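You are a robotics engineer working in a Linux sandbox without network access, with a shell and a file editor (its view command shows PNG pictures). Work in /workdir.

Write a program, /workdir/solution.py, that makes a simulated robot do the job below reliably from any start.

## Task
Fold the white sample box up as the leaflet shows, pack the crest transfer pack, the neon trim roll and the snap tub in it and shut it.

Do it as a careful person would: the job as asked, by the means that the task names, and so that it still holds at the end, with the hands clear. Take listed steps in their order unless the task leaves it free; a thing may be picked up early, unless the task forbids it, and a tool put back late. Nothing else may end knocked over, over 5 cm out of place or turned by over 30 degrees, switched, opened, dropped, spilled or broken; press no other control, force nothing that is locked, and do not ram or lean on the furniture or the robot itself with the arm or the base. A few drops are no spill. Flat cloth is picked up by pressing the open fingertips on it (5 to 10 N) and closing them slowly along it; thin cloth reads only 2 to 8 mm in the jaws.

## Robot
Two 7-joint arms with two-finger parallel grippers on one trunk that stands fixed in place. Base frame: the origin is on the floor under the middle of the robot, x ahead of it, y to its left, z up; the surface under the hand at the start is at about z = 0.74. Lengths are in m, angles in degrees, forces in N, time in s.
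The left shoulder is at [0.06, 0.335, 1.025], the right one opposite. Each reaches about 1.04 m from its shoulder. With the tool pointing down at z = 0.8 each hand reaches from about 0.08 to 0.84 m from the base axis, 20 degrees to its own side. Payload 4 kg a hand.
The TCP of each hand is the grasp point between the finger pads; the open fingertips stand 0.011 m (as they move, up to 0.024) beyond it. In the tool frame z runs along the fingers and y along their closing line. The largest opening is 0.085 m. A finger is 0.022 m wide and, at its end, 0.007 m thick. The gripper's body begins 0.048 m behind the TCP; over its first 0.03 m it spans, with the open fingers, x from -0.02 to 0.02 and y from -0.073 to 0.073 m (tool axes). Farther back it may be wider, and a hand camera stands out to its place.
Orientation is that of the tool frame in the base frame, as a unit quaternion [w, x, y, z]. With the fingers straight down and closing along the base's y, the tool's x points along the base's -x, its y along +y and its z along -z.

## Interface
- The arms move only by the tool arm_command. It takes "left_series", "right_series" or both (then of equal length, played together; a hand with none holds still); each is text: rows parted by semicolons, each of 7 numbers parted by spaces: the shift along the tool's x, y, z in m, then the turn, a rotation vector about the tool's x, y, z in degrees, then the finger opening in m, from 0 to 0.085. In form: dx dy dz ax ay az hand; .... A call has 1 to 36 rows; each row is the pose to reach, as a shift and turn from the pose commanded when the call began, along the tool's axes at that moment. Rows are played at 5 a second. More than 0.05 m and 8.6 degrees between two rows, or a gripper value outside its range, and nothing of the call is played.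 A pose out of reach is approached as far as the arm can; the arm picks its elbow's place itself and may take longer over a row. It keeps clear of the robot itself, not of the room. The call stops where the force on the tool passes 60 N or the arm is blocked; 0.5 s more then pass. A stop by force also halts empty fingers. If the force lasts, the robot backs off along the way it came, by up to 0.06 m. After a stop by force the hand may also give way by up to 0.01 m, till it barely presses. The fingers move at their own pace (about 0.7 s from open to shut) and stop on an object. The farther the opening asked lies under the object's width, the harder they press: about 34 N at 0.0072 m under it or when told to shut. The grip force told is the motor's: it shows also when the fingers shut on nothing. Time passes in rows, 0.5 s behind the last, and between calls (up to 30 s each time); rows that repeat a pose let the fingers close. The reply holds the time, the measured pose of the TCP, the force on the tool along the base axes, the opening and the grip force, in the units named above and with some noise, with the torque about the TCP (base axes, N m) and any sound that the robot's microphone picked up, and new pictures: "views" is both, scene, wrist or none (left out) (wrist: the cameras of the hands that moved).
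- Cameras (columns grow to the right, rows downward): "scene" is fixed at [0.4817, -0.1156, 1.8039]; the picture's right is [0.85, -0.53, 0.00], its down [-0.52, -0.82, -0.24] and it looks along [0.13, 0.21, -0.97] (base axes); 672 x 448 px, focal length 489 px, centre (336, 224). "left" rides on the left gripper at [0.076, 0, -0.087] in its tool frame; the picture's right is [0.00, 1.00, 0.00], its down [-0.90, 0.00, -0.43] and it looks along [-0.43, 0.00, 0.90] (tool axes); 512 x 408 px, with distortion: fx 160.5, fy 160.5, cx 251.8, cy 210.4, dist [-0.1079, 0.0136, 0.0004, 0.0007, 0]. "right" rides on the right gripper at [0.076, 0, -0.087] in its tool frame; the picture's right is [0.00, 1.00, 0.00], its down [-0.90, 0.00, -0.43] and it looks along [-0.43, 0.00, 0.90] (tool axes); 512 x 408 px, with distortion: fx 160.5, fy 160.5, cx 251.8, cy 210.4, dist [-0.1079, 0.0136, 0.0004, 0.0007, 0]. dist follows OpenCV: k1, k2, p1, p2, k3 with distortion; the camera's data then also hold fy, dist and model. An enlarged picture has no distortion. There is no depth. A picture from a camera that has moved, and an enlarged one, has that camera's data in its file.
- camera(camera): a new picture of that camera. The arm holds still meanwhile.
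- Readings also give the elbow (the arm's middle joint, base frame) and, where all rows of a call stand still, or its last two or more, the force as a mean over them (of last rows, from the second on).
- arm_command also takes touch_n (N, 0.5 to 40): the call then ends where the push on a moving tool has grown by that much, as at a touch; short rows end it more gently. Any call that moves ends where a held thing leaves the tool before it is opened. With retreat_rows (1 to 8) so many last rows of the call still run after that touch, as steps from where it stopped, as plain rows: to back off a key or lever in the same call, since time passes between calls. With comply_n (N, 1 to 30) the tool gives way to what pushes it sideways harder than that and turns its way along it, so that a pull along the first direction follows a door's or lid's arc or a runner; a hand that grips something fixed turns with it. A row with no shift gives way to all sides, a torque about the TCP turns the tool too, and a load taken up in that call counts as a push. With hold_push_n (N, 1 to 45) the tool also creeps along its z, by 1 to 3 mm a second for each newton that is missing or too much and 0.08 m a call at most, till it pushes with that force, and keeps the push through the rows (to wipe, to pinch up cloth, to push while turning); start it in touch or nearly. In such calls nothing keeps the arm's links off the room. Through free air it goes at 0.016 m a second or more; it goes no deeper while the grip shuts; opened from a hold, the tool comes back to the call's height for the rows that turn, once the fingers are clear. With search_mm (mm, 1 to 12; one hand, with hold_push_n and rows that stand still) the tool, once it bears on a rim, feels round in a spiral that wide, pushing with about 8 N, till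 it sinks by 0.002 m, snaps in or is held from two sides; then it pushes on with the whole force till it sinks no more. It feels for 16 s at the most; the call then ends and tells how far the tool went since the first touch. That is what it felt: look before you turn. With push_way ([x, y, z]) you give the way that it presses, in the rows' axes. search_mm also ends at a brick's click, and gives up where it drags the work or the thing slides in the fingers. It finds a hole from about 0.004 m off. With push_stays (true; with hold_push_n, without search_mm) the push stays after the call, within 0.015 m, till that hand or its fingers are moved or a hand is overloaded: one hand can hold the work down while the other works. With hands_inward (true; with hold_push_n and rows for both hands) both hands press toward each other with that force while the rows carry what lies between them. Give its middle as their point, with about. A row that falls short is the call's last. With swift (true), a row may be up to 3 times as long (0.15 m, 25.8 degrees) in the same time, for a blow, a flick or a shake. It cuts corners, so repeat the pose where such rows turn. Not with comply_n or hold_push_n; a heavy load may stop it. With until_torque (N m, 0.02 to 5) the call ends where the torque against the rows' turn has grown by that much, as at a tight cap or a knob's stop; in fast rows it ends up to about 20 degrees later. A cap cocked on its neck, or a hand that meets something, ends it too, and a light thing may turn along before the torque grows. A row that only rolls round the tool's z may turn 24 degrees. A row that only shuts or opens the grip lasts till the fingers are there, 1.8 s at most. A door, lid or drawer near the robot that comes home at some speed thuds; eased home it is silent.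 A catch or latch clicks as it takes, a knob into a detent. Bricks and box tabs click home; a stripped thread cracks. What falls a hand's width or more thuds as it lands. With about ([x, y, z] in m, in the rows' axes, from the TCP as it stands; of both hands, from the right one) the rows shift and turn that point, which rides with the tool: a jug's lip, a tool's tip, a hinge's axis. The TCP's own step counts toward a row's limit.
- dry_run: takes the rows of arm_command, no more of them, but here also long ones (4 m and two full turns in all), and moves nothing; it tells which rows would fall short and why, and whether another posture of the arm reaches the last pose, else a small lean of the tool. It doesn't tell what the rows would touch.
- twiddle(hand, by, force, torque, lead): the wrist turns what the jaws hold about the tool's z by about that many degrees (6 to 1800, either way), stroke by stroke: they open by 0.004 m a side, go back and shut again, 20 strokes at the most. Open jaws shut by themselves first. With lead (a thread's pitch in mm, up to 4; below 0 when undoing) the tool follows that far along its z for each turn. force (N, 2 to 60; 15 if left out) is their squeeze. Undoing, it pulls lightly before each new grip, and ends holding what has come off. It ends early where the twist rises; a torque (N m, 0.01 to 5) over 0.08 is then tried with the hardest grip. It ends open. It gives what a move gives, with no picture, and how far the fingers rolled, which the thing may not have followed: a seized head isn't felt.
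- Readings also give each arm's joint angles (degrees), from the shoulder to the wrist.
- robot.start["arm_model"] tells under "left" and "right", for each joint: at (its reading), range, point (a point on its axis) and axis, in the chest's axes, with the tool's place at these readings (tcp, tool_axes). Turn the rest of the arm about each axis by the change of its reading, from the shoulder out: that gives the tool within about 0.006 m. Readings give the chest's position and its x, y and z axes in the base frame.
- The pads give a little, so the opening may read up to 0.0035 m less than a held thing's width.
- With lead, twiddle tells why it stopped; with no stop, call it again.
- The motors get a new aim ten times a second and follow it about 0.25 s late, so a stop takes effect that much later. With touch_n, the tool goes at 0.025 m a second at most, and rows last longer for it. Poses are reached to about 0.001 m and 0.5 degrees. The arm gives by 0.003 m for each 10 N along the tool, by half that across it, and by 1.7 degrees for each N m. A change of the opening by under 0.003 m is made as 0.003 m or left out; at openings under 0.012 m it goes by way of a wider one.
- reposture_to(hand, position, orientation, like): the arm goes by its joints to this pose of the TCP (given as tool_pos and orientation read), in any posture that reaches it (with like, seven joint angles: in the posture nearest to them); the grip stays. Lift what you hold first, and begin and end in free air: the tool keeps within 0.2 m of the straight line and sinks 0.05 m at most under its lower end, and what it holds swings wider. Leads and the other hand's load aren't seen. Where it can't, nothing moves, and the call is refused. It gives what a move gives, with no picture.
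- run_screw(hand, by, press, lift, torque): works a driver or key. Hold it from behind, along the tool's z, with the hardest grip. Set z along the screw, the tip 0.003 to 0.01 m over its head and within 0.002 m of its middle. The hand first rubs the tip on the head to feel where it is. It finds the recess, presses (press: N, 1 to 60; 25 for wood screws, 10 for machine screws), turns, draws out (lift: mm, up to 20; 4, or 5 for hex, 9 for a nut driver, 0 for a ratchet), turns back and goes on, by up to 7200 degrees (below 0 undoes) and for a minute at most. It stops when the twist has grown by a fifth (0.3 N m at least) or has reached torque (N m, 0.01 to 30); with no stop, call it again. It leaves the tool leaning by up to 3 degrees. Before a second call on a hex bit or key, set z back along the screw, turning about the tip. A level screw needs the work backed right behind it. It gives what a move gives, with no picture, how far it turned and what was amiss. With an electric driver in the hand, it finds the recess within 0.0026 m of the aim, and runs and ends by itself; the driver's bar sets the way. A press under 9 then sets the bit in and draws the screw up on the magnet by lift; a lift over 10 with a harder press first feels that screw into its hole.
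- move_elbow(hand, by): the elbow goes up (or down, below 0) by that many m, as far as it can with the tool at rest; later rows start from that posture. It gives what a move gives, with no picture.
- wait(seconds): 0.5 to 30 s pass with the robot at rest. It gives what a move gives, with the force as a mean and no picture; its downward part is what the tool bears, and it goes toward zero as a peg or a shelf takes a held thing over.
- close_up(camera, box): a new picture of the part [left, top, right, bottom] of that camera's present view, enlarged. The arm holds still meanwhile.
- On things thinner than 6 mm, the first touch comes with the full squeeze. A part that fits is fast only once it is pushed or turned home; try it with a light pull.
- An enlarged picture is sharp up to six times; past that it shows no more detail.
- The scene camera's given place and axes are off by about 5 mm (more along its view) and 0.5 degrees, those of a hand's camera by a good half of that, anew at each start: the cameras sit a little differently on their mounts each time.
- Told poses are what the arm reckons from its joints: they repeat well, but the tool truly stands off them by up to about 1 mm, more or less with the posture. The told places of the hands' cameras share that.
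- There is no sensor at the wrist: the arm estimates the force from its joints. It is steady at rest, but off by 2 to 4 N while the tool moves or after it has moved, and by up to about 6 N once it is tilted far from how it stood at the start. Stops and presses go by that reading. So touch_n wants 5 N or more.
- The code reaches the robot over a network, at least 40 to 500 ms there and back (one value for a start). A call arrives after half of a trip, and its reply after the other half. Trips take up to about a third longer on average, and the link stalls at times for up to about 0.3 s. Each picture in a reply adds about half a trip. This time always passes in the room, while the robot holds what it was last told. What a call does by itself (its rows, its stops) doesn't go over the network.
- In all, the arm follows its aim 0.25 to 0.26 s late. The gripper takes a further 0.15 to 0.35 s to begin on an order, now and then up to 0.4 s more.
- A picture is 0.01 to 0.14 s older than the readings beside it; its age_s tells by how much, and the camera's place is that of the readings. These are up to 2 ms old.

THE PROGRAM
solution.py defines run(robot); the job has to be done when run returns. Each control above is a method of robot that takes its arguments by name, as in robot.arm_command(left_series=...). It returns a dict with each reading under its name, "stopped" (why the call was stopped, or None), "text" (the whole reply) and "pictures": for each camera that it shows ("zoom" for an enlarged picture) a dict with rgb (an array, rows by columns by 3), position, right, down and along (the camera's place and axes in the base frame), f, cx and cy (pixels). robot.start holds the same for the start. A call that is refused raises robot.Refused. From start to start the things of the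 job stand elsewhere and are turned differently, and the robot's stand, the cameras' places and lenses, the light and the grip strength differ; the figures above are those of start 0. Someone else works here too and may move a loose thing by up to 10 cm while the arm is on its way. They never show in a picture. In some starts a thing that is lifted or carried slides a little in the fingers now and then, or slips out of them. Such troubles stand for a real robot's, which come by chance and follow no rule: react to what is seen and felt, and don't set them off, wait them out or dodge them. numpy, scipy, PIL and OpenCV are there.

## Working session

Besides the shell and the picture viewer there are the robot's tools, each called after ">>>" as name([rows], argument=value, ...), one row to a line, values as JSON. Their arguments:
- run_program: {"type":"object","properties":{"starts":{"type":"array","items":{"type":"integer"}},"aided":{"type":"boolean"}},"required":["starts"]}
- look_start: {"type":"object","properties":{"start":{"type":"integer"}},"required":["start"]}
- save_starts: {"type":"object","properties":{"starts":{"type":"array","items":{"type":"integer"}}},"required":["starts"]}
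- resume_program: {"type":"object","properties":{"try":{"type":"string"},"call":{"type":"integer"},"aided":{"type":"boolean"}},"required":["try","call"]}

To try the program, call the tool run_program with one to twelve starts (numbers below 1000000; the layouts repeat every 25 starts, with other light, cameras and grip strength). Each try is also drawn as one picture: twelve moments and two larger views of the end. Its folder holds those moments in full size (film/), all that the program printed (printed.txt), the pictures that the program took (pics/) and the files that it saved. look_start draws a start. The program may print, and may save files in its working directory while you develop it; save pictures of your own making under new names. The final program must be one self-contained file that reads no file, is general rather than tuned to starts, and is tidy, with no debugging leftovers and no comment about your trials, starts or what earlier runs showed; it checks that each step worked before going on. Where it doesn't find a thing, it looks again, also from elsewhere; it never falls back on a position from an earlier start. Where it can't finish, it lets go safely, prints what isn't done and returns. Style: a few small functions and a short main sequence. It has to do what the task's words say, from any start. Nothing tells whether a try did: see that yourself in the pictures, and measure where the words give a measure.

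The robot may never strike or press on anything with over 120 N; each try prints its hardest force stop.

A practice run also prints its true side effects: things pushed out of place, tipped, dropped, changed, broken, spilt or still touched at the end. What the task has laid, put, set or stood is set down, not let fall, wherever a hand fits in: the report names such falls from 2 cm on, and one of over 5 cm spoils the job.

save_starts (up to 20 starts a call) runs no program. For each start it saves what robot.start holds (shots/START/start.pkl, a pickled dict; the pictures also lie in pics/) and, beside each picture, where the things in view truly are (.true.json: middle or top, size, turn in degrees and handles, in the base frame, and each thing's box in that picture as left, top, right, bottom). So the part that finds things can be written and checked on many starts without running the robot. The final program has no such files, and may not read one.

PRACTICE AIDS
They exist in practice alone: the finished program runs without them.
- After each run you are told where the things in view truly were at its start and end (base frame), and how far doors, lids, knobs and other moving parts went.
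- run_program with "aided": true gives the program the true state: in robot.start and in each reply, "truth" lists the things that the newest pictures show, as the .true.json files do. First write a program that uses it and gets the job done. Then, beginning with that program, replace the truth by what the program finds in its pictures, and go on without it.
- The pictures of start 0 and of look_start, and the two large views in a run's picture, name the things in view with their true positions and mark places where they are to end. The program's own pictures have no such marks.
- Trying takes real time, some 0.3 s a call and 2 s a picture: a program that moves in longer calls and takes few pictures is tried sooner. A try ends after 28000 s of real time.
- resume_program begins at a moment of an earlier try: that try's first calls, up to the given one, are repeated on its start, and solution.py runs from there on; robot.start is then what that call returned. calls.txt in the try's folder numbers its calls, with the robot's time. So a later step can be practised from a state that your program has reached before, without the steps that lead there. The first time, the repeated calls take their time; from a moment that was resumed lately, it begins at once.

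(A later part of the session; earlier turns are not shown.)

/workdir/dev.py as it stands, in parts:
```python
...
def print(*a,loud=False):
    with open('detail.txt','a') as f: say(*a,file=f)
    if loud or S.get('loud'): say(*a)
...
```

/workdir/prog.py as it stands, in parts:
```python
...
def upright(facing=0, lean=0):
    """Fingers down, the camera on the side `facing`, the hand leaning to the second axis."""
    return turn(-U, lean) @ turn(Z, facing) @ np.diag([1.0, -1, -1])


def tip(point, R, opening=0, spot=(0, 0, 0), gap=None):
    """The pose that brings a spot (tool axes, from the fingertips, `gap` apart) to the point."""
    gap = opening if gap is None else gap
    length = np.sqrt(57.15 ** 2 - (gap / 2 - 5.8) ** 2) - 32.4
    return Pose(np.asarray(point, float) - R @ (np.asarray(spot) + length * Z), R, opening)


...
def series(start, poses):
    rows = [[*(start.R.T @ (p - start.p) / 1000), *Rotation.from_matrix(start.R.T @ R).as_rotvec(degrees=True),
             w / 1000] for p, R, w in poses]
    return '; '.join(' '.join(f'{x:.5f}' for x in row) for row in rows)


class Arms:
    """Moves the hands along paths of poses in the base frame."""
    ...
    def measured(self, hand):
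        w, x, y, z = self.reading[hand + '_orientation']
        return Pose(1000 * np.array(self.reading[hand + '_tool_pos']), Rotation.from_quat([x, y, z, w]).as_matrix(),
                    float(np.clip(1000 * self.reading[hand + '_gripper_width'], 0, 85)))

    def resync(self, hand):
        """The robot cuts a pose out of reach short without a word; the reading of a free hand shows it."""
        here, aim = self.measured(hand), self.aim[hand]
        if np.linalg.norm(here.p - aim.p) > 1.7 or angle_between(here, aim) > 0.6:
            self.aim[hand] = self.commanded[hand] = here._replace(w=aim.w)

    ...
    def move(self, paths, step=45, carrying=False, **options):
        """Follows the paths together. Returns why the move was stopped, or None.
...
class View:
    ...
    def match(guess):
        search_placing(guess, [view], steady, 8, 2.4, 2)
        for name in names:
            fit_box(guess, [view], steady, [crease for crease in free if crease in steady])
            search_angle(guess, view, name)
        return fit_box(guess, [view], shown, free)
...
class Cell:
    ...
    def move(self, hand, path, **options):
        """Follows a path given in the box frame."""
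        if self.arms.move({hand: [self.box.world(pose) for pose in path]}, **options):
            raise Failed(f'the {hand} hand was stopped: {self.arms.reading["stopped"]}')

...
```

>>> run_program(starts=[1,2,3,8,10,15], aided=true)

```text
start 1: the program ran to its end; ended at 755 s after 339 calls; force stops 0; side effects: none; picture: runs/047_start1/film.png
truly, at the start (base frame, m): white sample box middle [0.644, -0.083, 0.741], turned -9.0 degrees; crest transfer pack middle [0.708, 0.399, 0.751], turned -19.0 degrees; white sample box inside top [0.644, -0.082, 0.743], turned -9.0 degrees; neon trim roll middle [0.573, -0.354, 0.752], turned 98.0 degrees; snap tub middle [0.631, -0.435, 0.755], turned 90.0 degrees; white sample box inner wall middle [0.619, -0.242, 0.741], turned to 0.0 degrees (shut 90.0, open 0.0); white sample box wall top middle [0.623, -0.215, 0.741], turned to -0.0 degrees (shut 90.0, open 0.0); white sample box left front ear middle [0.518, -0.172, 0.741], turned to -0.0 degrees (shut 90.0, open 0.0); white sample box front wall middle [0.628, -0.188, 0.741], turned to -0.0 degrees (shut 90.0, open 0.0); white sample box left back ear middle [0.551, 0.038, 0.741], turned to 0.0 degrees (shut 90.0, open 0.0); white sample box left lid wing middle [0.577, 0.139, 0.741], turned to 0.0 degrees (shut 90.0, open 0.0); white sample box back wall middle [0.66, 0.021, 0.741], turned to -0.0 degrees (shut 90.0, open 0.0); white sample box left side middle [0.535, -0.066, 0.741], turned to 0.0 degrees (shut 90.0, open 0.0); white sample box lid middle [0.676, 0.12, 0.741], turned to 0.0 degrees (shut 90.0, open 0.0); white sample box right front ear middle [0.736, -0.207, 0.741], turned to -0.0 degrees (shut 90.0, open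 0.0); white sample box lid flap middle [0.691, 0.215, 0.741], turned to 0.0 degrees (shut 90.0, open 0.0)
truly, at the end (base frame, m): white sample box middle [0.552, -0.057, 0.741], turned 0.0 degrees; crest transfer pack middle [0.512, -0.056, 0.754], turned -180.0 degrees; white sample box inside top [0.552, -0.055, 0.743], turned 0.0 degrees; white sample box wall top middle [0.552, -0.135, 0.789], turned to 91.6 degrees (shut 90.0, open 0.0); white sample box front wall middle [0.552, -0.138, 0.766], turned to 89.4 degrees (shut 90.0, open 0.0); white sample box inner wall middle [0.552, -0.131, 0.766], turned to 87.6 degrees (shut 90.0, open 0.0); white sample box lid middle [0.552, -0.049, 0.786], turned to 94.9 degrees (shut 90.0, open 0.0); white sample box left side middle [0.466, -0.056, 0.766], turned to 89.7 degrees (shut 90.0, open 0.0); white sample box left lid wing middle [0.471, -0.051, 0.768], turned to 92.0 degrees (shut 90.0, open 0.0); white sample box right side middle [0.639, -0.057, 0.766], turned to 89.7 degrees (shut 90.0, open 0.0); white sample box right lid wing middle [0.634, -0.052, 0.768], turned to 90.4 degrees (shut 90.0, open 0.0); white sample box back wall middle [0.553, 0.026, 0.766], turned to 87.5 degrees (shut 90.0, open 0.0); white sample box left back ear middle [0.493, 0.022, 0.766], turned to 89.4 degrees (shut 90.0, open 0.0); white sample box right back ear middle [0.612, 0.022, 0.766], turned to 89.4 degrees (shut 90.0, open 0.0)
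truly, parts that move: white sample box inner wall turns from 90 (shut) to 0 (open) degrees: 0 at the start, -1.1 to 107.6 on the way, 87.6 at the end; white sample box wall top turns from 90 (shut) to 0 (open) degrees: -0 at the start, -0 to 97.5 on the way, 91.6 at the end; white sample box left front ear turns from 90 (shut) to 0 (open) degrees: -0 at the start, -39.4 to 155.2 on the way, 89.6 at the end; white sample box front wall turns from 90 (shut) to 0 (open) degrees: -0 at the start, -0 to 90.7 on the way, 89.4 at the end; white sample box left back ear turns from 90 (shut) to 0 (open) degrees: 0 at the start, -39.4 to 150.6 on the way, 89.4 at the end; white sample box left lid wing turns from 90 (shut) to 0 (open) degrees: 0 at the start, 0 to 156.4 on the way, 92 at the end; white sample box back wall turns from 90 (shut) to 0 (open) degrees: -0 at the start, -0 to 90.5 on the way, 87.5 at the end; white sample box left side turns from 90 (shut) to 0 (open) degrees: 0 at the start, -0.3 to 149.4 on the way, 89.7 at the end
DONE t=755

start 2: the program ran to its end; ended at 732 s after 298 calls; force stops 0; side effects: none; picture: runs/047_start2/film.png
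truly, at the start (base frame, m): white sample box middle [0.657, -0.123, 0.741], turned 9.0 degrees; crest transfer pack middle [0.693, 0.358, 0.751], turned 170.0 degrees; white sample box inside top [0.657, -0.121, 0.743], turned 9.0 degrees; neon trim roll middle [0.57, -0.357, 0.752], turned 67.0 degrees; snap tub middle [0.668, -0.386, 0.755], turned -66.0 degrees; white sample box left lid wing middle [0.524, 0.067, 0.741], turned to 0.0 degrees (shut 90.0, open 0.0); white sample box lid flap middle [0.608, 0.175, 0.741], turned to 0.0 degrees (shut 90.0, open 0.0); white sample box lid middle [0.624, 0.081, 0.741], turned to 0.0 degrees (shut 90.0, open 0.0); white sample box left back ear middle [0.531, -0.037, 0.741], turned to 0.0 degrees (shut 90.0, open 0.0); white sample box left front ear middle [0.565, -0.247, 0.741], turned to -0.0 degrees (shut 90.0, open 0.0); white sample box back wall middle [0.64, -0.019, 0.741], turned to -0.0 degrees (shut 90.0, open 0.0); white sample box right lid wing middle [0.722, 0.1, 0.741], turned to 0.0 degrees (shut 90.0, open 0.0); white sample box left side middle [0.548, -0.141, 0.741], turned to 0.0 degrees (shut 90.0, open 0.0); white sample box wall top middle [0.678, -0.254, 0.741], turned to -0.0 degrees (shut 90.0, open 0.0); white sample box inner wall middle [0.683, -0.281, 0.741], turned to 0.0 degrees (shut 90.0, open 0.0); white sample box right back ear middle [0.749, -0.001, 0.741], turned to 0.0 degrees (shut 90.0, open 0.0)
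truly, at the end (base frame, m): white sample box middle [0.547, -0.08, 0.741], turned 2.0 degrees; crest transfer pack middle [0.509, -0.081, 0.754], turned 2.0 degrees; white sample box inside top [0.547, -0.079, 0.743], turned 2.0 degrees; white sample box wall top middle [0.549, -0.159, 0.789], turned to 91.6 degrees (shut 90.0, open 0.0); white sample box front wall middle [0.549, -0.162, 0.766], turned to 89.4 degrees (shut 90.0, open 0.0); white sample box inner wall middle [0.549, -0.155, 0.766], turned to 87.6 degrees (shut 90.0, open 0.0); white sample box lid flap middle [0.549, -0.151, 0.765], turned to 85.2 degrees (shut 90.0, open 0.0); white sample box left side middle [0.46, -0.083, 0.766], turned to 89.5 degrees (shut 90.0, open 0.0); white sample box lid middle [0.547, -0.073, 0.787], turned to 94.4 degrees (shut 90.0, open 0.0); white sample box left lid wing middle [0.465, -0.078, 0.768], turned to 92.6 degrees (shut 90.0, open 0.0); white sample box right lid wing middle [0.628, -0.073, 0.768], turned to 91.1 degrees (shut 90.0, open 0.0); white sample box right side middle [0.633, -0.078, 0.766], turned to 89.5 degrees (shut 90.0, open 0.0); white sample box left back ear middle [0.485, -0.004, 0.766], turned to 89.4 degrees (shut 90.0, open 0.0); white sample box back wall middle [0.544, 0.002, 0.766], turned to 87.5 degrees (shut 90.0, open 0.0); white sample box right back ear middle [0.604, 0.0, 0.766], turned to 89.4 degrees (shut 90.0, open 0.0)
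truly, parts that move: white sample box left lid wing turns from 90 (shut) to 0 (open) degrees: 0 at the start, -0.7 to 157.1 on the way, 92.6 at the end; white sample box lid flap turns from 90 (shut) to 0 (open) degrees: 0 at the start, 0 to 102 on the way, 85.2 at the end; white sample box lid turns from 90 (shut) to 0 (open) degrees: 0 at the start, -0.1 to 94.4 on the way, 94.4 at the end; white sample box left back ear turns from 90 (shut) to 0 (open) degrees: 0 at the start, -40.6 to 151.9 on the way, 89.4 at the end; white sample box left front ear turns from 90 (shut) to 0 (open) degrees: -0 at the start, -40.7 to 156.4 on the way, 89.6 at the end; white sample box back wall turns from 90 (shut) to 0 (open) degrees: -0 at the start, -0.1 to 90.5 on the way, 87.5 at the end; white sample box right lid wing turns from 90 (shut) to 0 (open) degrees: 0 at the start, 0 to 154.4 on the way, 91.1 at the end; white sample box left side turns from 90 (shut) to 0 (open) degrees: 0 at the start, -1.1 to 149.7 on the way, 89.5 at the end
FAILED t=731 ['shut_lid:1145'] Failed('the lid does not stay shut')

start 3: the program ran to its end; ended at 778 s after 332 calls; force stops 0; side effects: none; picture: runs/047_start3/film.png
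truly, at the start (base frame, m): white sample box middle [0.624, -0.032, 0.741], turned -10.0 degrees; crest transfer pack middle [0.802, 0.441, 0.751], turned -87.0 degrees; white sample box inside top [0.624, -0.03, 0.743], turned -10.0 degrees; neon trim roll middle [0.698, -0.383, 0.752], turned -7.0 degrees; snap tub middle [0.505, -0.323, 0.755], turned -106.0 degrees; white sample box left back ear middle [0.532, 0.091, 0.741], turned to 0.0 degrees (shut 90.0, open 0.0); white sample box left lid wing middle [0.56, 0.192, 0.741], turned to 0.0 degrees (shut 90.0, open 0.0); white sample box left front ear middle [0.497, -0.119, 0.741], turned to -0.0 degrees (shut 90.0, open 0.0); white sample box inner wall middle [0.597, -0.189, 0.741], turned to 0.0 degrees (shut 90.0, open 0.0); white sample box left side middle [0.514, -0.013, 0.741], turned to 0.0 degrees (shut 90.0, open 0.0); white sample box wall top middle [0.601, -0.163, 0.741], turned to -0.0 degrees (shut 90.0, open 0.0); white sample box front wall middle [0.606, -0.136, 0.741], turned to -0.0 degrees (shut 90.0, open 0.0); white sample box back wall middle [0.641, 0.073, 0.741], turned to -0.0 degrees (shut 90.0, open 0.0); white sample box lid middle [0.658, 0.172, 0.741], turned to 0.0 degrees (shut 90.0, open 0.0); white sample box right front ear middle [0.714, -0.156, 0.741], turned to -0.0 degrees (shut 90.0, open 0.0); white sample box lid flap middle [0.674, 0.266, 0.741], turned to 0.0 degrees (shut 90.0, open 0.0)
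truly, at the end (base frame, m): white sample box middle [0.555, -0.058, 0.741], turned 0.0 degrees; crest transfer pack middle [0.518, -0.057, 0.754], turned -180.0 degrees; white sample box inside top [0.555, -0.056, 0.743], turned 0.0 degrees; white sample box wall top middle [0.555, -0.136, 0.789], turned to 91.0 degrees (shut 90.0, open 0.0); white sample box front wall middle [0.554, -0.14, 0.766], turned to 89.4 degrees (shut 90.0, open 0.0); white sample box inner wall middle [0.555, -0.132, 0.766], turned to 88.2 degrees (shut 90.0, open 0.0); white sample box lid flap middle [0.555, -0.128, 0.763], turned to 84.7 degrees (shut 90.0, open 0.0); white sample box left side middle [0.469, -0.057, 0.766], turned to 89.7 degrees (shut 90.0, open 0.0); white sample box lid middle [0.555, -0.051, 0.786], turned to 94.9 degrees (shut 90.0, open 0.0); white sample box left lid wing middle [0.474, -0.052, 0.768], turned to 91.9 degrees (shut 90.0, open 0.0); white sample box right side middle [0.642, -0.058, 0.766], turned to 89.7 degrees (shut 90.0, open 0.0); white sample box right lid wing middle [0.637, -0.054, 0.768], turned to 89.8 degrees (shut 90.0, open 0.0); white sample box left back ear middle [0.496, 0.021, 0.766], turned to 89.4 degrees (shut 90.0, open 0.0); white sample box back wall middle [0.556, 0.025, 0.766], turned to 87.5 degrees (shut 90.0, open 0.0); white sample box right back ear middle [0.615, 0.02, 0.766], turned to 89.4 degrees (shut 90.0, open 0.0)
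truly, parts that move: white sample box left back ear turns from 90 (shut) to 0 (open) degrees: 0 at the start, -31.2 to 150.4 on the way, 89.4 at the end; white sample box left lid wing turns from 90 (shut) to 0 (open) degrees: 0 at the start, 0 to 156.3 on the way, 91.9 at the end; white sample box left front ear turns from 90 (shut) to 0 (open) degrees: -0 at the start, -31.3 to 154.7 on the way, 89.6 at the end; white sample box inner wall turns from 90 (shut) to 0 (open) degrees: 0 at the start, 0 to 109.5 on the way, 88.2 at the end; white sample box left side turns from 90 (shut) to 0 (open) degrees: 0 at the start, 0 to 147.5 on the way, 89.7 at the end; white sample box wall top turns from 90 (shut) to 0 (open) degrees: -0 at the start, -0 to 97.2 on the way, 91 at the end; white sample box front wall turns from 90 (shut) to 0 (open) degrees: -0 at the start, -0 to 90.9 on the way, 89.4 at the end; white sample box back wall turns from 90 (shut) to 0 (open) degrees: -0 at the start, -0.1 to 90.5 on the way, 87.5 at the end
FAILED t=777 ['shut_lid:1145'] Failed('the lid does not stay shut')

start 8: the program ran to its end; ended at 661 s after 317 calls; force stops 0; side effects: none; picture: runs/047_start8/film.png
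truly, at the start (base frame, m): white sample box middle [0.666, 0.034, 0.741], turned 8.0 degrees; crest transfer pack middle [0.814, 0.363, 0.751], turned -126.0 degrees; white sample box inside top [0.666, 0.036, 0.743], turned 8.0 degrees; neon trim roll middle [0.779, -0.227, 0.752], turned 66.0 degrees; snap tub middle [0.548, -0.215, 0.755], turned 140.0 degrees; white sample box left front ear middle [0.571, -0.087, 0.741], turned to -0.0 degrees (shut 90.0, open 0.0); white sample box inner wall middle [0.688, -0.124, 0.741], turned to 0.0 degrees (shut 90.0, open 0.0); white sample box wall top middle [0.684, -0.098, 0.741], turned to -0.0 degrees (shut 90.0, open 0.0); white sample box left lid wing middle [0.538, 0.228, 0.741], turned to 0.0 degrees (shut 90.0, open 0.0); white sample box front wall middle [0.68, -0.071, 0.741], turned to -0.0 degrees (shut 90.0, open 0.0); white sample box left side middle [0.556, 0.019, 0.741], turned to 0.0 degrees (shut 90.0, open 0.0); white sample box left back ear middle [0.542, 0.123, 0.741], turned to 0.0 degrees (shut 90.0, open 0.0); white sample box lid middle [0.638, 0.239, 0.741], turned to 0.0 degrees (shut 90.0, open 0.0); white sample box lid flap middle [0.625, 0.334, 0.741], turned to 0.0 degrees (shut 90.0, open 0.0); white sample box back wall middle [0.652, 0.139, 0.741], turned to -0.0 degrees (shut 90.0, open 0.0); white sample box right front ear middle [0.79, -0.057, 0.741], turned to -0.0 degrees (shut 90.0, open 0.0)
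truly, at the end (base frame, m): white sample box middle [0.554, -0.056, 0.741], turned 0.0 degrees; crest transfer pack middle [0.516, -0.057, 0.754], turned 180.0 degrees; white sample box inside top [0.554, -0.054, 0.743], turned 0.0 degrees; neon trim roll middle [0.586, -0.078, 0.755], turned -33.0 degrees; white sample box wall top middle [0.553, -0.135, 0.79], turned to 89.9 degrees (shut 90.0, open 0.0); white sample box front wall middle [0.553, -0.138, 0.766], turned to 89.4 degrees (shut 90.0, open 0.0); white sample box inner wall middle [0.553, -0.131, 0.766], turned to 89.3 degrees (shut 90.0, open 0.0); white sample box lid middle [0.554, -0.049, 0.786], turned to 94.8 degrees (shut 90.0, open 0.0); white sample box left side middle [0.467, -0.056, 0.766], turned to 89.6 degrees (shut 90.0, open 0.0); white sample box left lid wing middle [0.472, -0.051, 0.768], turned to 91.9 degrees (shut 90.0, open 0.0); white sample box right side middle [0.64, -0.056, 0.766], turned to 89.6 degrees (shut 90.0, open 0.0); white sample box right lid wing middle [0.635, -0.052, 0.768], turned to 91.2 degrees (shut 90.0, open 0.0); white sample box back wall middle [0.554, 0.026, 0.766], turned to 87.5 degrees (shut 90.0, open 0.0); white sample box right back ear middle [0.613, 0.022, 0.766], turned to 89.5 degrees (shut 90.0, open 0.0); white sample box left back ear middle [0.494, 0.022, 0.766], turned to 89.5 degrees (shut 90.0, open 0.0)
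truly, parts that move: white sample box left front ear turns from 90 (shut) to 0 (open) degrees: -0 at the start, -30.2 to 154.3 on the way, 89.6 at the end; white sample box inner wall turns from 90 (shut) to 0 (open) degrees: 0 at the start, -1.2 to 109.5 on the way, 89.3 at the end; white sample box wall top turns from 90 (shut) to 0 (open) degrees: -0 at the start, -0 to 96.1 on the way, 89.9 at the end; white sample box left lid wing turns from 90 (shut) to 0 (open) degrees: 0 at the start, 0 to 156.1 on the way, 91.9 at the end; white sample box front wall turns from 90 (shut) to 0 (open) degrees: -0 at the start, -0 to 91 on the way, 89.4 at the end; white sample box left side turns from 90 (shut) to 0 (open) degrees: 0 at the start, -0.1 to 147.3 on the way, 89.6 at the end; white sample box left back ear turns from 90 (shut) to 0 (open) degrees: 0 at the start, -30.2 to 151.1 on the way, 89.5 at the end; white sample box lid turns from 90 (shut) to 0 (open) degrees: 0 at the start, 0 to 94.8 on the way, 94.8 at the end
DONE t=662

start 10: the program ran to its end; ended at 439 s after 184 calls; force stops 0; side effects: sample box is still touched; picture: runs/047_start10/film.png
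truly, at the start (base frame, m): white sample box middle [0.619, 0.033, 0.741], turned 32.0 degrees; crest transfer pack middle [0.704, 0.32, 0.751], turned -79.0 degrees; white sample box inside top [0.618, 0.034, 0.743], turned 32.0 degrees; neon trim roll middle [0.689, -0.322, 0.752], turned 8.0 degrees; snap tub middle [0.715, -0.228, 0.755], turned 155.0 degrees; white sample box back wall middle [0.563, 0.122, 0.741], turned to -0.0 degrees (shut 90.0, open 0.0); white sample box lid middle [0.509, 0.208, 0.741], turned to -0.0 degrees (shut 90.0, open 0.0); white sample box left back ear middle [0.469, 0.063, 0.741], turned to 0.0 degrees (shut 90.0, open 0.0); white sample box left lid wing middle [0.422, 0.157, 0.741], turned to 0.0 degrees (shut 90.0, open 0.0); white sample box right back ear middle [0.656, 0.181, 0.741], turned to 0.0 degrees (shut 90.0, open 0.0); white sample box left front ear middle [0.582, -0.117, 0.741], turned to -0.0 degrees (shut 90.0, open 0.0); white sample box right lid wing middle [0.593, 0.264, 0.741], turned to 0.0 degrees (shut 90.0, open 0.0); white sample box left side middle [0.525, -0.026, 0.741], turned to 0.0 degrees (shut 90.0, open 0.0); white sample box lid flap middle [0.458, 0.289, 0.741], turned to 0.0 degrees (shut 90.0, open 0.0); white sample box right side middle [0.713, 0.092, 0.741], turned to -0.0 degrees (shut 90.0, open 0.0); white sample box wall top middle [0.69, -0.08, 0.741], turned to -0.0 degrees (shut 90.0, open 0.0)
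truly, at the end (base frame, m): white sample box middle [0.558, -0.041, 0.741], turned 0.0 degrees; crest transfer pack middle [0.704, 0.32, 0.751], turned -79.0 degrees; white sample box inside top [0.558, -0.039, 0.743], turned 0.0 degrees; neon trim roll middle [0.689, -0.322, 0.752], turned 8.0 degrees; snap tub middle [0.715, -0.228, 0.755], turned 155.0 degrees; white sample box back wall middle [0.558, 0.065, 0.742], turned to 0.0 degrees (shut 90.0, open 0.0); white sample box right back ear middle [0.62, 0.038, 0.767], turned to 88.6 degrees (shut 90.0, open 0.0); white sample box left back ear middle [0.498, 0.038, 0.767], turned to 88.7 degrees (shut 90.0, open 0.0); white sample box right side middle [0.646, -0.041, 0.766], turned to 85.8 degrees (shut 90.0, open 0.0); white sample box left side middle [0.471, -0.041, 0.766], turned to 87.7 degrees (shut 90.0, open 0.0); white sample box inner wall middle [0.558, -0.131, 0.795], turned to 69.3 degrees (shut 90.0, open 0.0); white sample box wall top middle [0.558, -0.153, 0.782], turned to 36.7 degrees (shut 90.0, open 0.0); white sample box left front ear middle [0.5, -0.117, 0.767], turned to 92.8 degrees (shut 90.0, open 0.0); white sample box lid middle [0.559, 0.165, 0.742], turned to -0.1 degrees (shut 90.0, open 0.0); white sample box front wall middle [0.558, -0.138, 0.76], turned to 51.2 degrees (shut 90.0, open 0.0); white sample box right front ear middle [0.617, -0.119, 0.768], turned to 89.7 degrees (shut 90.0, open 0.0)
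truly, parts that move: white sample box back wall turns from 90 (shut) to 0 (open) degrees: -0 at the start, -0 to -0 on the way, 0 at the end; white sample box lid turns from 90 (shut) to 0 (open) degrees: -0 at the start, -0.1 to -0 on the way, -0.1 at the end; white sample box left back ear turns from 90 (shut) to 0 (open) degrees: 0 at the start, -34 to 150.6 on the way, 88.7 at the end; white sample box left lid wing turns from 90 (shut) to 0 (open) degrees: 0 at the start, 0 to 0 on the way, 0 at the end; white sample box right back ear turns from 90 (shut) to 0 (open) degrees: 0 at the start, -24.7 to 150.6 on the way, 88.6 at the end; white sample box left front ear turns from 90 (shut) to 0 (open) degrees: -0 at the start, -34 to 158.1 on the way, 92.8 at the end; white sample box right lid wing turns from 90 (shut) to 0 (open) degrees: 0 at the start, 0 to 0 on the way, 0 at the end; white sample box left side turns from 90 (shut) to 0 (open) degrees: 0 at the start, -0.3 to 148.1 on the way, 87.7 at the end
FAILED t=438 ['lock_front_wall:747'] Failed('the tabs of the front wall do not lock')

start 15: the program ran to its end; ended at 811 s after 344 calls; force stops 0; side effects: none; picture: runs/047_start15/film.png
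truly, at the start (base frame, m): white sample box middle [0.634, -0.111, 0.741], turned 31.0 degrees; crest transfer pack middle [0.607, 0.28, 0.751], turned -124.0 degrees; white sample box inside top [0.633, -0.109, 0.743], turned 31.0 degrees; neon trim roll middle [0.532, -0.331, 0.752], turned 18.0 degrees; snap tub middle [0.818, -0.237, 0.755], turned 179.0 degrees; white sample box lid flap middle [0.48, 0.15, 0.741], turned to 0.0 degrees (shut 90.0, open 0.0); white sample box lid middle [0.529, 0.067, 0.741], turned to -0.0 degrees (shut 90.0, open 0.0); white sample box right lid wing middle [0.614, 0.121, 0.741], turned to 0.0 degrees (shut 90.0, open 0.0); white sample box left lid wing middle [0.441, 0.019, 0.741], turned to 0.0 degrees (shut 90.0, open 0.0); white sample box back wall middle [0.58, -0.02, 0.741], turned to -0.0 degrees (shut 90.0, open 0.0); white sample box right back ear middle [0.675, 0.036, 0.741], turned to 0.0 degrees (shut 90.0, open 0.0); white sample box left back ear middle [0.485, -0.076, 0.741], turned to 0.0 degrees (shut 90.0, open 0.0); white sample box left side middle [0.538, -0.167, 0.741], turned to 0.0 degrees (shut 90.0, open 0.0); white sample box right side middle [0.729, -0.054, 0.741], turned to -0.0 degrees (shut 90.0, open 0.0); white sample box left front ear middle [0.593, -0.259, 0.741], turned to -0.0 degrees (shut 90.0, open 0.0); white sample box front wall middle [0.687, -0.202, 0.741], turned to -0.0 degrees (shut 90.0, open 0.0)
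truly, at the end (base frame, m): white sample box middle [0.553, -0.061, 0.741], turned 1.0 degrees; crest transfer pack middle [0.513, -0.061, 0.754], turned -179.0 degrees; white sample box inside top [0.553, -0.06, 0.743], turned 1.0 degrees; white sample box wall top middle [0.554, -0.14, 0.79], turned to 90.5 degrees (shut 90.0, open 0.0); white sample box front wall middle [0.554, -0.143, 0.766], turned to 89.4 degrees (shut 90.0, open 0.0); white sample box inner wall middle [0.554, -0.136, 0.766], turned to 88.6 degrees (shut 90.0, open 0.0); white sample box lid flap middle [0.554, -0.131, 0.763], turned to 84.7 degrees (shut 90.0, open 0.0); white sample box left side middle [0.466, -0.063, 0.766], turned to 89.7 degrees (shut 90.0, open 0.0); white sample box lid middle [0.552, -0.054, 0.786], turned to 94.9 degrees (shut 90.0, open 0.0); white sample box left lid wing middle [0.472, -0.058, 0.768], turned to 93.1 degrees (shut 90.0, open 0.0); white sample box right lid wing middle [0.634, -0.055, 0.768], turned to 91.9 degrees (shut 90.0, open 0.0); white sample box right side middle [0.639, -0.059, 0.766], turned to 89.7 degrees (shut 90.0, open 0.0); white sample box left back ear middle [0.491, 0.016, 0.766], turned to 89.4 degrees (shut 90.0, open 0.0); white sample box back wall middle [0.551, 0.021, 0.766], turned to 87.5 degrees (shut 90.0, open 0.0); white sample box right back ear middle [0.611, 0.018, 0.766], turned to 89.4 degrees (shut 90.0, open 0.0)
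truly, parts that move: white sample box lid flap turns from 90 (shut) to 0 (open) degrees: 0 at the start, 0 to 102.2 on the way, 84.7 at the end; white sample box lid turns from 90 (shut) to 0 (open) degrees: -0 at the start, -0 to 94.9 on the way, 94.9 at the end; white sample box right lid wing turns from 90 (shut) to 0 (open) degrees: 0 at the start, 0 to 155.9 on the way, 91.9 at the end; white sample box left lid wing turns from 90 (shut) to 0 (open) degrees: 0 at the start, -0.2 to 158.1 on the way, 93.1 at the end; white sample box back wall turns from 90 (shut) to 0 (open) degrees: -0 at the start, -0.1 to 90.5 on the way, 87.5 at the end; white sample box right back ear turns from 90 (shut) to 0 (open) degrees: 0 at the start, -20.7 to 151 on the way, 89.4 at the end; white sample box left back ear turns from 90 (shut) to 0 (open) degrees: 0 at the start, -29.8 to 151.1 on the way, 89.4 at the end; white sample box left side turns from 90 (shut) to 0 (open) degrees: 0 at the start, -0.1 to 147.2 on the way, 89.7 at the end
FAILED t=810 ['shut_lid:1145'] Failed('the lid does not stay shut')
```

```bash
cd /workdir; for s in 1 2 3 8 15; do echo "--- $s"; sed -n '/== shut_lid/,$p' runs/047_start$s/detail.txt | grep -v 'TRUE MOVE' | cut -c1-120; done; echo; sed -n '/== lock_front/,$p' runs/047_start10/detail.txt | cut -c1-150; grep -E "roll_front|stand_front" runs/047_start10/trace.txt | cut -d'|' -f2- | cut -c1-120 | head -40; grep -h "RESYNC\|stopped" runs/047_*/detail.txt | cut -c1-110
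```

```text
--- 1
== shut_lid t=576.4
   seen t=579 r n=90 553.3,-52.5,-0.1 err 0.3,0.5,-0.1 *bw 38/36
   seen t=636 r n=73 549.0,-53.9,-0.5 err -4.0,1.1,-0.5 *l 101/95 f 52/85
   seen t=693 r n=70 548.5,-55.2,-0.6 err -3.5,0.8,-0.6 *l 102/95 f 52/85
   seen t=749 r n=69 548.1,-55.7,-0.5 err -3.9,1.3,-0.5 *l 102/95 f 52/85
== withdraw t=748.9
DONE t=755
--- 2
== shut_lid t=544.5
   seen t=547 r n=95 548.9,-74.1,1.5 err -0.1,-0.1,0.5 *bw 38/37
   seen t=607 r n=74 544.3,-77.5,1.3 err -3.7,0.5,0.3 *l 102/94 f 52/86
   seen t=669 r n=71 543.3,-79.0,1.6 err -3.7,-0.0,-0.4 *l 102/94 f 52/85
   seen t=731 r n=72 542.7,-80.0,1.5 err -4.3,-0.0,-0.5 *l 102/94 f 52/85
FAILED t=731 ['shut_lid:1145'] Failed('the lid does not stay shut')
--- 3
== shut_lid t=593.8
   seen t=596 r n=99 556.6,-52.1,-0.5 err -0.4,0.9,0.5 *bw 37/38
   seen t=656 r n=75 552.4,-53.8,-0.7 err -3.6,1.2,0.3 *l 102/95 f 48/85
   seen t=717 r n=75 551.6,-55.3,-0.8 err -4.4,1.7,-0.8 *l 102/95 f 48/85
   seen t=777 r n=75 551.3,-56.4,-0.7 err -3.7,1.6,-0.7 *l 102/95 f 48/85
FAILED t=777 ['shut_lid:1145'] Failed('the lid does not stay shut')
--- 8
== shut_lid t=596.7
   seen t=599 r n=111 553.6,-54.4,-0.2 err 0.6,-0.4,-0.2 *bw 37/37
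   seen t=656 r n=71 550.4,-56.2,-0.9 err -3.6,-0.2,-0.9 *l 101/95 f 49/85
== withdraw t=655.5
DONE t=662
--- 15
== shut_lid t=619.0
   seen t=622 r n=93 554.9,-55.2,0.8 err 0.9,-0.2,-0.2 *bw 38/38
   t=659.9 ['tuck_flap'] stopped in row 1 (left hand): the held thing left the tool; the comman 
   seen t=686 r n=73 550.6,-57.6,0.5 err -3.4,0.4,-0.5 *l 101/95 f 53/85
   seen t=749 r n=70 550.1,-59.7,0.6 err -2.9,0.3,-0.4 *l 101/95 f 53/85
   seen t=810 r n=71 549.4,-61.2,0.8 err -3.6,-0.2,-0.2 *l 101/95 f 53/85
FAILED t=810 ['shut_lid:1145'] Failed('the lid does not stay shut')

== lock_front_wall t=313.8
   seen t=319 r n=126 559.3,-42.3,0.2 err 1.3,0.7,0.2 
   seen t=343 r n=104 558.6,-42.2,-0.2 err 0.6,0.8,-0.2 wt 0/14
   t=362.0 ['roll_front_wall'] stopped in row 3 (right hand): the held thing left the tool; the comma 
   RESYNC t=377 right [-0.6  2.7  0. ] 0.4
   seen t=377 r n=113 558.1,-39.2,-0.0 err 0.1,1.8,-0.0 wt 51/37 iw 41/62
   t=391.9 ['roll_front_wall'] stopped in row 24 (right hand): the held thing left the tool; the comm 
   seen t=408 r n=112 558.3,-38.9,-0.1 err 0.3,2.1,-0.1 wt 54/37 iw 41/67
   seen t=438 r n=93 558.9,-40.3,-0.0 err 0.9,0.7,-0.0 wt 56/37 iw 50/69
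FAILED t=438 ['lock_front_wall:747'] Failed('the tabs of the front wall do not lock')
t=346.1 ['stand_front_wall'] l e[ 6.8 -3.2 20.6] F[-3.2  1.1 35.4] w0.0  
t=348.4 ['stand_front_wall'] l e[ 6.8 -3.2 20.6] F[-2.9  0.6 35.3] w0.0  
t=353.3 ['stand_front_wall'] l e[ 6.8 -3.2 20.6] F[-2.6  0.7 35.1] w0.0  
 r e[ 0.4 -1.   2.3] F[-0.5 -7.1  2.4] w52.0  
t=360.5 ['roll_front_wall'] l e[ 6.8 -3.2 20.6] F[-2.8  0.6 35. ] w0.0  
t=362.0 ['roll_front_wall'] l e[ 7.3 -2.4 21.6] F[-0.9  2.   3.8] w0.0 stopped in row 3 (right hand): the held thing lef
t=364.1 ['roll_front_wall'] l e[ 7.3 -2.7 20.7] F[ 0.2  2.5 37.8] w0.0  
t=367.0 ['roll_front_wall'] l e[ 7.3 -2.8 20.7] F[ 0.2  2.2 38.5] w0.0  
t=380.6 ['restand_front_wall'] l e[ 7.2 -2.9 20.6] F[ 0.1  1.  38.4] w0.0  
t=384.6 ['restand_front_wall'] l e[ 7.1 -2.9 20.6] F[ 0.1  1.1 38.4] w0.0  
t=386.3 ['roll_front_wall'] l e[ 7.1 -2.9 20.6] F[ 0.1  1.1 38.6] w0.0  
t=391.9 ['roll_front_wall'] l e[ 6.9 -2.2 21.4] F[-1.   1.1  4.2] w0.0 stopped in row 24 (right hand): the held thing le
t=393.1 ['roll_front_wall'] l e[ 7.1 -2.4 20.6] F[-0.7  1.2 37.3] w0.0  
 r e[-0.6 -4.2 -0.1] F[-0.7 -4.2 -0.8] w9.2  
t=398.3 ['roll_front_wall'] l e[ 7.2 -2.6 20.6] F[-0.2  0.9 37.1] w0.0  
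t=411.8 ['restand_front_wall'] l e[ 7.3 -2.8 20.6] F[-0.1  0.5 37.1] w0.0  
t=415.8 ['restand_front_wall'] l e[ 7.3 -2.8 20.6] F[ 0.1  0.6 37.2] w0.0  
t=417.5 ['roll_front_wall'] l e[ 7.3 -2.8 20.6] F[ 0.3  0.6 37.1] w0.0  
t=423.0 ['roll_front_wall'] l e[ 7.3 -2.8 20.6] F[ 0.2  0.5 37.2] w0.0  
 r e[-0.2 -4.8  0.5] F[ 0.1 -5.   0.6] w9.2  
t=428.2 ['roll_front_wall'] l e[ 7.4 -2.9 20.6] F[ 0.3  0.4 37.1] w0.0  
   t=333.4 ['roll_front_wall'] stopped in row 24 (right hand): the held thing left the tool; the comm 
   RESYNC t=491 left [ 0.4 -0.7  1.6] 0.3
   RESYNC t=511 left [-1.6  0.8  0.3] 0.2
   t=525.0 ['deliver'] stopped in row 4 (right hand): the held thing left the tool; the comma 
   t=362.0 ['roll_front_wall'] stopped in row 3 (right hand): the held thing left the tool; the comma 
   RESYNC t=377 right [-0.6  2.7  0. ] 0.4
   t=391.9 ['roll_front_wall'] stopped in row 24 (right hand): the held thing left the tool; the comm 
   t=87.1 ['deliver'] stopped in row 5 (left hand): the force on the tool changed by as much 
   RESYNC t=373 left [-0.6  0.8 -1. ] 0.6
   RESYNC t=384 left [-1.2  0.5  1.5] 0.4
   RESYNC t=517 left [ 1.8 -0.5 -1.3] 0.2
   t=539.4 ['deliver'] stopped in row 5 (left hand): the force on the tool changed by as much 
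   t=659.9 ['tuck_flap'] stopped in row 1 (left hand): the held thing left the tool; the comman 
   RESYNC t=501 left [ -6.2  -3.  162.8] 0.1
   t=537.7 ['deliver'] stopped in row 5 (left hand): the force on the tool changed by as much 
   RESYNC t=545 left [ 0.8 -1.5  1.3] 0.2
   RESYNC t=541 right [ -7.   -1.5 160.2] 0.3
   RESYNC t=542 right [ -8.7  -1.3 160. ] 0.3
```

```bash
cd /workdir && grep -l "162.8\|160.2" runs/047_*/detail.txt; grep -l "t=525.0" runs/047_*/detail.txt; for s in 1 8 3; do echo "--- $s"; sed -n '/== pack_all/,/== shut_lid/p' runs/047_start$s/detail.txt | cut -c1-120; done
```

```text
runs/047_start3/detail.txt
runs/047_start8/detail.txt
runs/047_start1/detail.txt
--- 1
== pack_all t=478.9
   pack t=490 [707.2 398.5] 70 err [-0.8 -0.5] -0
   RESYNC t=491 left [ 0.4 -0.7  1.6] 0.3
   pack t=491 [707.2 398.5] 70 err [-0.8 -0.5] -0
   RESYNC t=511 left [-1.6  0.8  0.3] 0.2
   TRUE MOVE crest transfer pack [708. 399. 751.] -> [513. -52. 754.] tilt 0
   pack t=511 [512.6 -50.7] 90 err [-0.4  1.3] 0
   roll t=518 [ 571.9 -353.5] 0 err [-1.1  0.5] 
   t=525.0 ['deliver'] stopped in row 4 (right hand): the held thing left the tool; the comma 
   roll t=527 [ 575.2 -354. ] 0 err [0.2 0. ] 
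   roll t=532 [ 574.5 -354.7] 0 err [-0.5 -0.7] 
   tub t=532 [ 631.2 -434.7] 0 err [0.2 0.3] 
   roll t=537 [ 574.5 -354. ] 0 err [-0.5  0. ] 
   TRUE MOVE neon trim roll [ 575. -354.  752.] -> [589. -77. 755.] tilt 0
   roll t=550 [588.6 -74.2] 0 err [-0.4  2.8] 
   tub t=558 [ 631.2 -435.4] 0 err [ 0.2 -0.4] 
   TRUE MOVE snap tub [ 631. -435.  755.] -> [591. -16. 758.] tilt 0
   tub t=572 [591.2 -16.1] 0 err [ 0.2 -0.1] 
== shut_lid t=576.4
--- 8
== pack_all t=490.8
   pack t=501 [813.3 362.5] 146 err [-0.7 -0.5] 2
   pack t=502 [813.3 362.5] 144 err [-0.7 -0.5] 0
   TRUE MOVE crest transfer pack [814. 363. 751.] -> [734. 370. 751.] tilt 0
   pack t=515 [734.  369.3] 144 err [ 0.  -0.7] -1
   pack t=517 [733.3 369.8] 146 err [-0.7 -0.2] 0
   TRUE MOVE crest transfer pack [734. 370. 751.] -> [516. -55. 754.] tilt 0
   pack t=534 [515.2 -54.2] 90 err [-0.8  0.8] 0
   RESYNC t=541 right [ -7.   -1.5 160.2] 0.3
   roll t=541 [ 778.5 -227.4] 0 err [-0.5 -0.4] 
   RESYNC t=542 right [ -8.7  -1.3 160. ] 0.3
   roll t=542 [ 778.5 -227.4] 0 err [-0.5 -0.4] 
   TRUE MOVE neon trim roll [ 779. -227.  752.] -> [ 735. -244.  752.] tilt 0
   roll t=556 [ 733.3 -244.8] 0 err [-1.7 -0.8] 
   roll t=557 [ 733.3 -244.8] 0 err [-1.7 -0.8] 
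   TRUE MOVE neon trim roll [ 735. -244.  752.] -> [588. -79. 755.] tilt 0
   roll t=571 [588.6 -78.2] 0 err [0.6 0.8] 
   tub t=578 [ 554.5 -320.1] 0 err [-0.5 -0.1] 
   TRUE MOVE snap tub [ 555. -320.  755.] -> [591. -19. 758.] tilt 0
   tub t=592 [590.5 -19.4] 0 err [-0.5 -0.4] 
== shut_lid t=596.7
--- 3
== pack_all t=490.9
   RESYNC t=501 left [ -6.2  -3.  162.8] 0.1
   pack t=501 [801.3 440.6] 3 err [-0.7 -0.4] 0
   pack t=504 [801.3 439.9] 3 err [-0.7 -1.1] 0
   TRUE MOVE crest transfer pack [802. 441. 751.] -> [725. 446. 751.] tilt 0
   pack t=520 [724.6 445.3] 3 err [-0.4 -0.7] 0
   pack t=522 [724.6 445.3] 3 err [-0.4 -0.7] 0
   t=537.7 ['deliver'] stopped in row 5 (left hand): the force on the tool changed by as much 
   TRUE MOVE crest transfer pack [725. 446. 751.] -> [519. -53. 754.] tilt 0
   pack t=540 [517.8 -52.1] 92 err [-1.2  0.9] 2
   RESYNC t=545 left [ 0.8 -1.5  1.3] 0.2
   roll t=548 [ 696.6 -382.2] 0 err [-1.4  0.8] 
   roll t=550 [ 696.6 -382. ] 0 err [-1.4  1. ] 
   TRUE MOVE neon trim roll [ 698. -383.  752.] -> [592. -78. 755.] tilt 0
   roll t=564 [591.9 -74. ] 0 err [-0.1  4. ] 
   tub t=572 [ 504.6 -322.2] 0 err [-0.4  0.8] 
   tub t=574 [ 504.6 -321.5] 0 err [-0.4  1.5] 
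   TRUE MOVE snap tub [ 505. -323.  755.] -> [594. -17. 758.] tilt 0
   tub t=589 [595.2 -16.8] 0 err [1.2 0.2] 
== shut_lid t=593.8
```

```bash
cd /workdir && cat > solution.py <<'E'
import sys; sys.path.insert(0,'/workdir')
from prog import *
np.set_printoptions(precision=1,suppress=True)
def run(robot):
    a=Arms(robot); h='left'
    def err(h,p): m=a.measured(h); return '%s %s'%(m.p-p.p, np.round(Rotation.from_matrix(m.R@p.R.T).as_rotvec(degrees=True),2).tolist())
    T=lambda x,z:tip((x,239,z),upright(0))
    for path in ([T(700,890)],[T(800,890),T(700,890)],[T(700,980),T(760,980),T(760,800)],[T(700,890)]):
        t=a.reading['time']; print(a.move({h:path}),err(h,path[-1]),'%.1f'%(a.reading['time']-t),[l for l in a.reading['text'].split('\n') if not re.match(r'((left|right)_(tool_pos|orientation|contact|ft_|grip|joint|elbow)|time|chest)',l)],[k for k in a.reading if not re.match(r'((left|right)_(tool_pos|orientation|contact|ft_|grip|joint|elbow)|time|chest)',k)]); a.resync(h)
    print(robot.dry_run(left_series=series(a.aim[h],[T(700,980),T(760,980),T(760,800)]))['text'][:900])
E
```

```text
(no output)
```

>>> resume_program(try="runs/044_start19", call=6)

```text
start 19: the program ran to its end; ended at 34 s after 5 calls; force stops 0; side effects: none; picture: runs/048_start19/film.png
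truly, at the start (base frame, m): white sample box middle [0.659, 0.009, 0.741], turned 152.0 degrees; crest transfer pack middle [0.546, 0.398, 0.751], turned 75.0 degrees; white sample box inside top [0.658, 0.008, 0.743], turned 152.0 degrees; neon trim roll middle [0.514, -0.371, 0.752], turned 144.0 degrees; snap tub middle [0.637, -0.307, 0.755], turned -153.0 degrees; white sample box right front ear middle [0.612, 0.156, 0.741], turned to -0.0 degrees (shut 90.0, open 0.0); white sample box right side middle [0.561, 0.061, 0.741], turned to 0.0 degrees (shut 90.0, open 0.0); white sample box lid flap middle [0.517, -0.258, 0.741], turned to 0.0 degrees (shut 90.0, open 0.0); white sample box front wall middle [0.709, 0.102, 0.741], turned to -0.0 degrees (shut 90.0, open 0.0); white sample box lid middle [0.562, -0.173, 0.741], turned to 0.0 degrees (shut 90.0, open 0.0); white sample box wall top middle [0.721, 0.127, 0.741], turned to -0.0 degrees (shut 90.0, open 0.0); white sample box right back ear middle [0.512, -0.032, 0.741], turned to 0.0 degrees (shut 90.0, open 0.0); white sample box inner wall middle [0.734, 0.15, 0.741], turned to 0.0 degrees (shut 90.0, open 0.0); white sample box left lid wing middle [0.649, -0.223, 0.741], turned to 0.0 degrees (shut 90.0, open 0.0); white sample box right lid wing middle [0.472, -0.129, 0.741], turned to 0.0 degrees (shut 90.0, open 0.0); white sample box back wall middle [0.609, -0.084, 0.741], turned to -0.0 degrees (shut 90.0, open 0.0)
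truly, at the end (base frame, m): white sample box middle [0.659, 0.009, 0.741], turned 152.0 degrees; crest transfer pack middle [0.546, 0.398, 0.751], turned 75.0 degrees; white sample box inside top [0.658, 0.008, 0.743], turned 152.0 degrees; neon trim roll middle [0.514, -0.371, 0.752], turned 144.0 degrees; snap tub middle [0.637, -0.307, 0.755], turned -153.0 degrees; white sample box inner wall middle [0.734, 0.15, 0.741], turned to 0.0 degrees (shut 90.0, open 0.0); white sample box wall top middle [0.721, 0.127, 0.741], turned to -0.0 degrees (shut 90.0, open 0.0); white sample box right front ear middle [0.612, 0.156, 0.741], turned to -0.0 degrees (shut 90.0, open 0.0); white sample box front wall middle [0.709, 0.102, 0.741], turned to -0.0 degrees (shut 90.0, open 0.0); white sample box lid flap middle [0.517, -0.258, 0.741], turned to 0.0 degrees (shut 90.0, open 0.0); white sample box left front ear middle [0.807, 0.052, 0.741], turned to -0.0 degrees (shut 90.0, open 0.0); white sample box right side middle [0.561, 0.061, 0.741], turned to 0.0 degrees (shut 90.0, open 0.0); white sample box lid middle [0.562, -0.173, 0.741], turned to 0.0 degrees (shut 90.0, open 0.0); white sample box left lid wing middle [0.649, -0.223, 0.741], turned to 0.0 degrees (shut 90.0, open 0.0); white sample box right lid wing middle [0.472, -0.129, 0.741], turned to 0.0 degrees (shut 90.0, open 0.0); white sample box left side middle [0.757, -0.043, 0.741], turned to 0.0 degrees (shut 90.0, open 0.0)
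truly, parts that move: white sample box right front ear turns from 90 (shut) to 0 (open) degrees: -0 at the start, -0 to -0 on the way, -0 at the end; white sample box right side turns from 90 (shut) to 0 (open) degrees: 0 at the start, 0 to 0 on the way, 0 at the end; white sample box lid flap turns from 90 (shut) to 0 (open) degrees: 0 at the start, 0 to 0 on the way, 0 at the end; white sample box front wall turns from 90 (shut) to 0 (open) degrees: -0 at the start, -0 to -0 on the way, -0 at the end; white sample box lid turns from 90 (shut) to 0 (open) degrees: 0 at the start, 0 to 0 on the way, 0 at the end; white sample box wall top turns from 90 (shut) to 0 (open) degrees: -0 at the start, -0 to -0 on the way, -0 at the end; white sample box right back ear turns from 90 (shut) to 0 (open) degrees: 0 at the start, 0 to 0 on the way, 0 at the end; white sample box inner wall turns from 90 (shut) to 0 (open) degrees: 0 at the start, 0 to 0 on the way, 0 at the end
None [0.7 0.7 0.8] [-0.11, -0.23, 0.0] 1.8 ["left joints allow a turn about the tool's z of: [210.0, -170.0]"] ['stopped', 'text', "left joints allow a turn about the tool's z of", 'pictures']
None [65.4  1.6  0.6] [-0.23, -0.69, 0.34] 1.7 ['left hand out of reach, approached as far as the arm can: row 3 (row 3: joint 4 at its end (1 is at the shoulder); short by 0.035 m and 0.0 degrees)', "left joints allow a turn about the tool's z of: [180.0, -160.0]"] ['stopped', 'text', 'left hand out of reach, approached as far as the arm can', "left joints allow a turn about the tool's z of", 'pictures']
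None [-30.1  -1.1 179.4] [0.34, -0.11, -0.23] 2.3 ['left hand out of reach, approached as far as the arm can: row 5 (row 5: joint 4 at its end (1 is at the shoulder); short by 0.03 m and 0.0 degrees)', "left joints allow a turn about the tool's z of: [180.0, -160.0]"] ['stopped', 'text', 'left hand out of reach, approached as far as the arm can', "left joints allow a turn about the tool's z of", 'pictures']
None [0.1 0.6 0.9] [0.0, -0.23, 0.0] 1.7 ["left joints allow a turn about the tool's z of: [200.0, -170.0]"] ['stopped', 'text', "left joints allow a turn about the tool's z of", 'pictures']
left hand would fall short: row 2, 3 (row 2: joint 4 at its end (1 is at the shoulder); short by 0.03 m and 0.0 degrees; another posture of the arm reaches the last pose)
```

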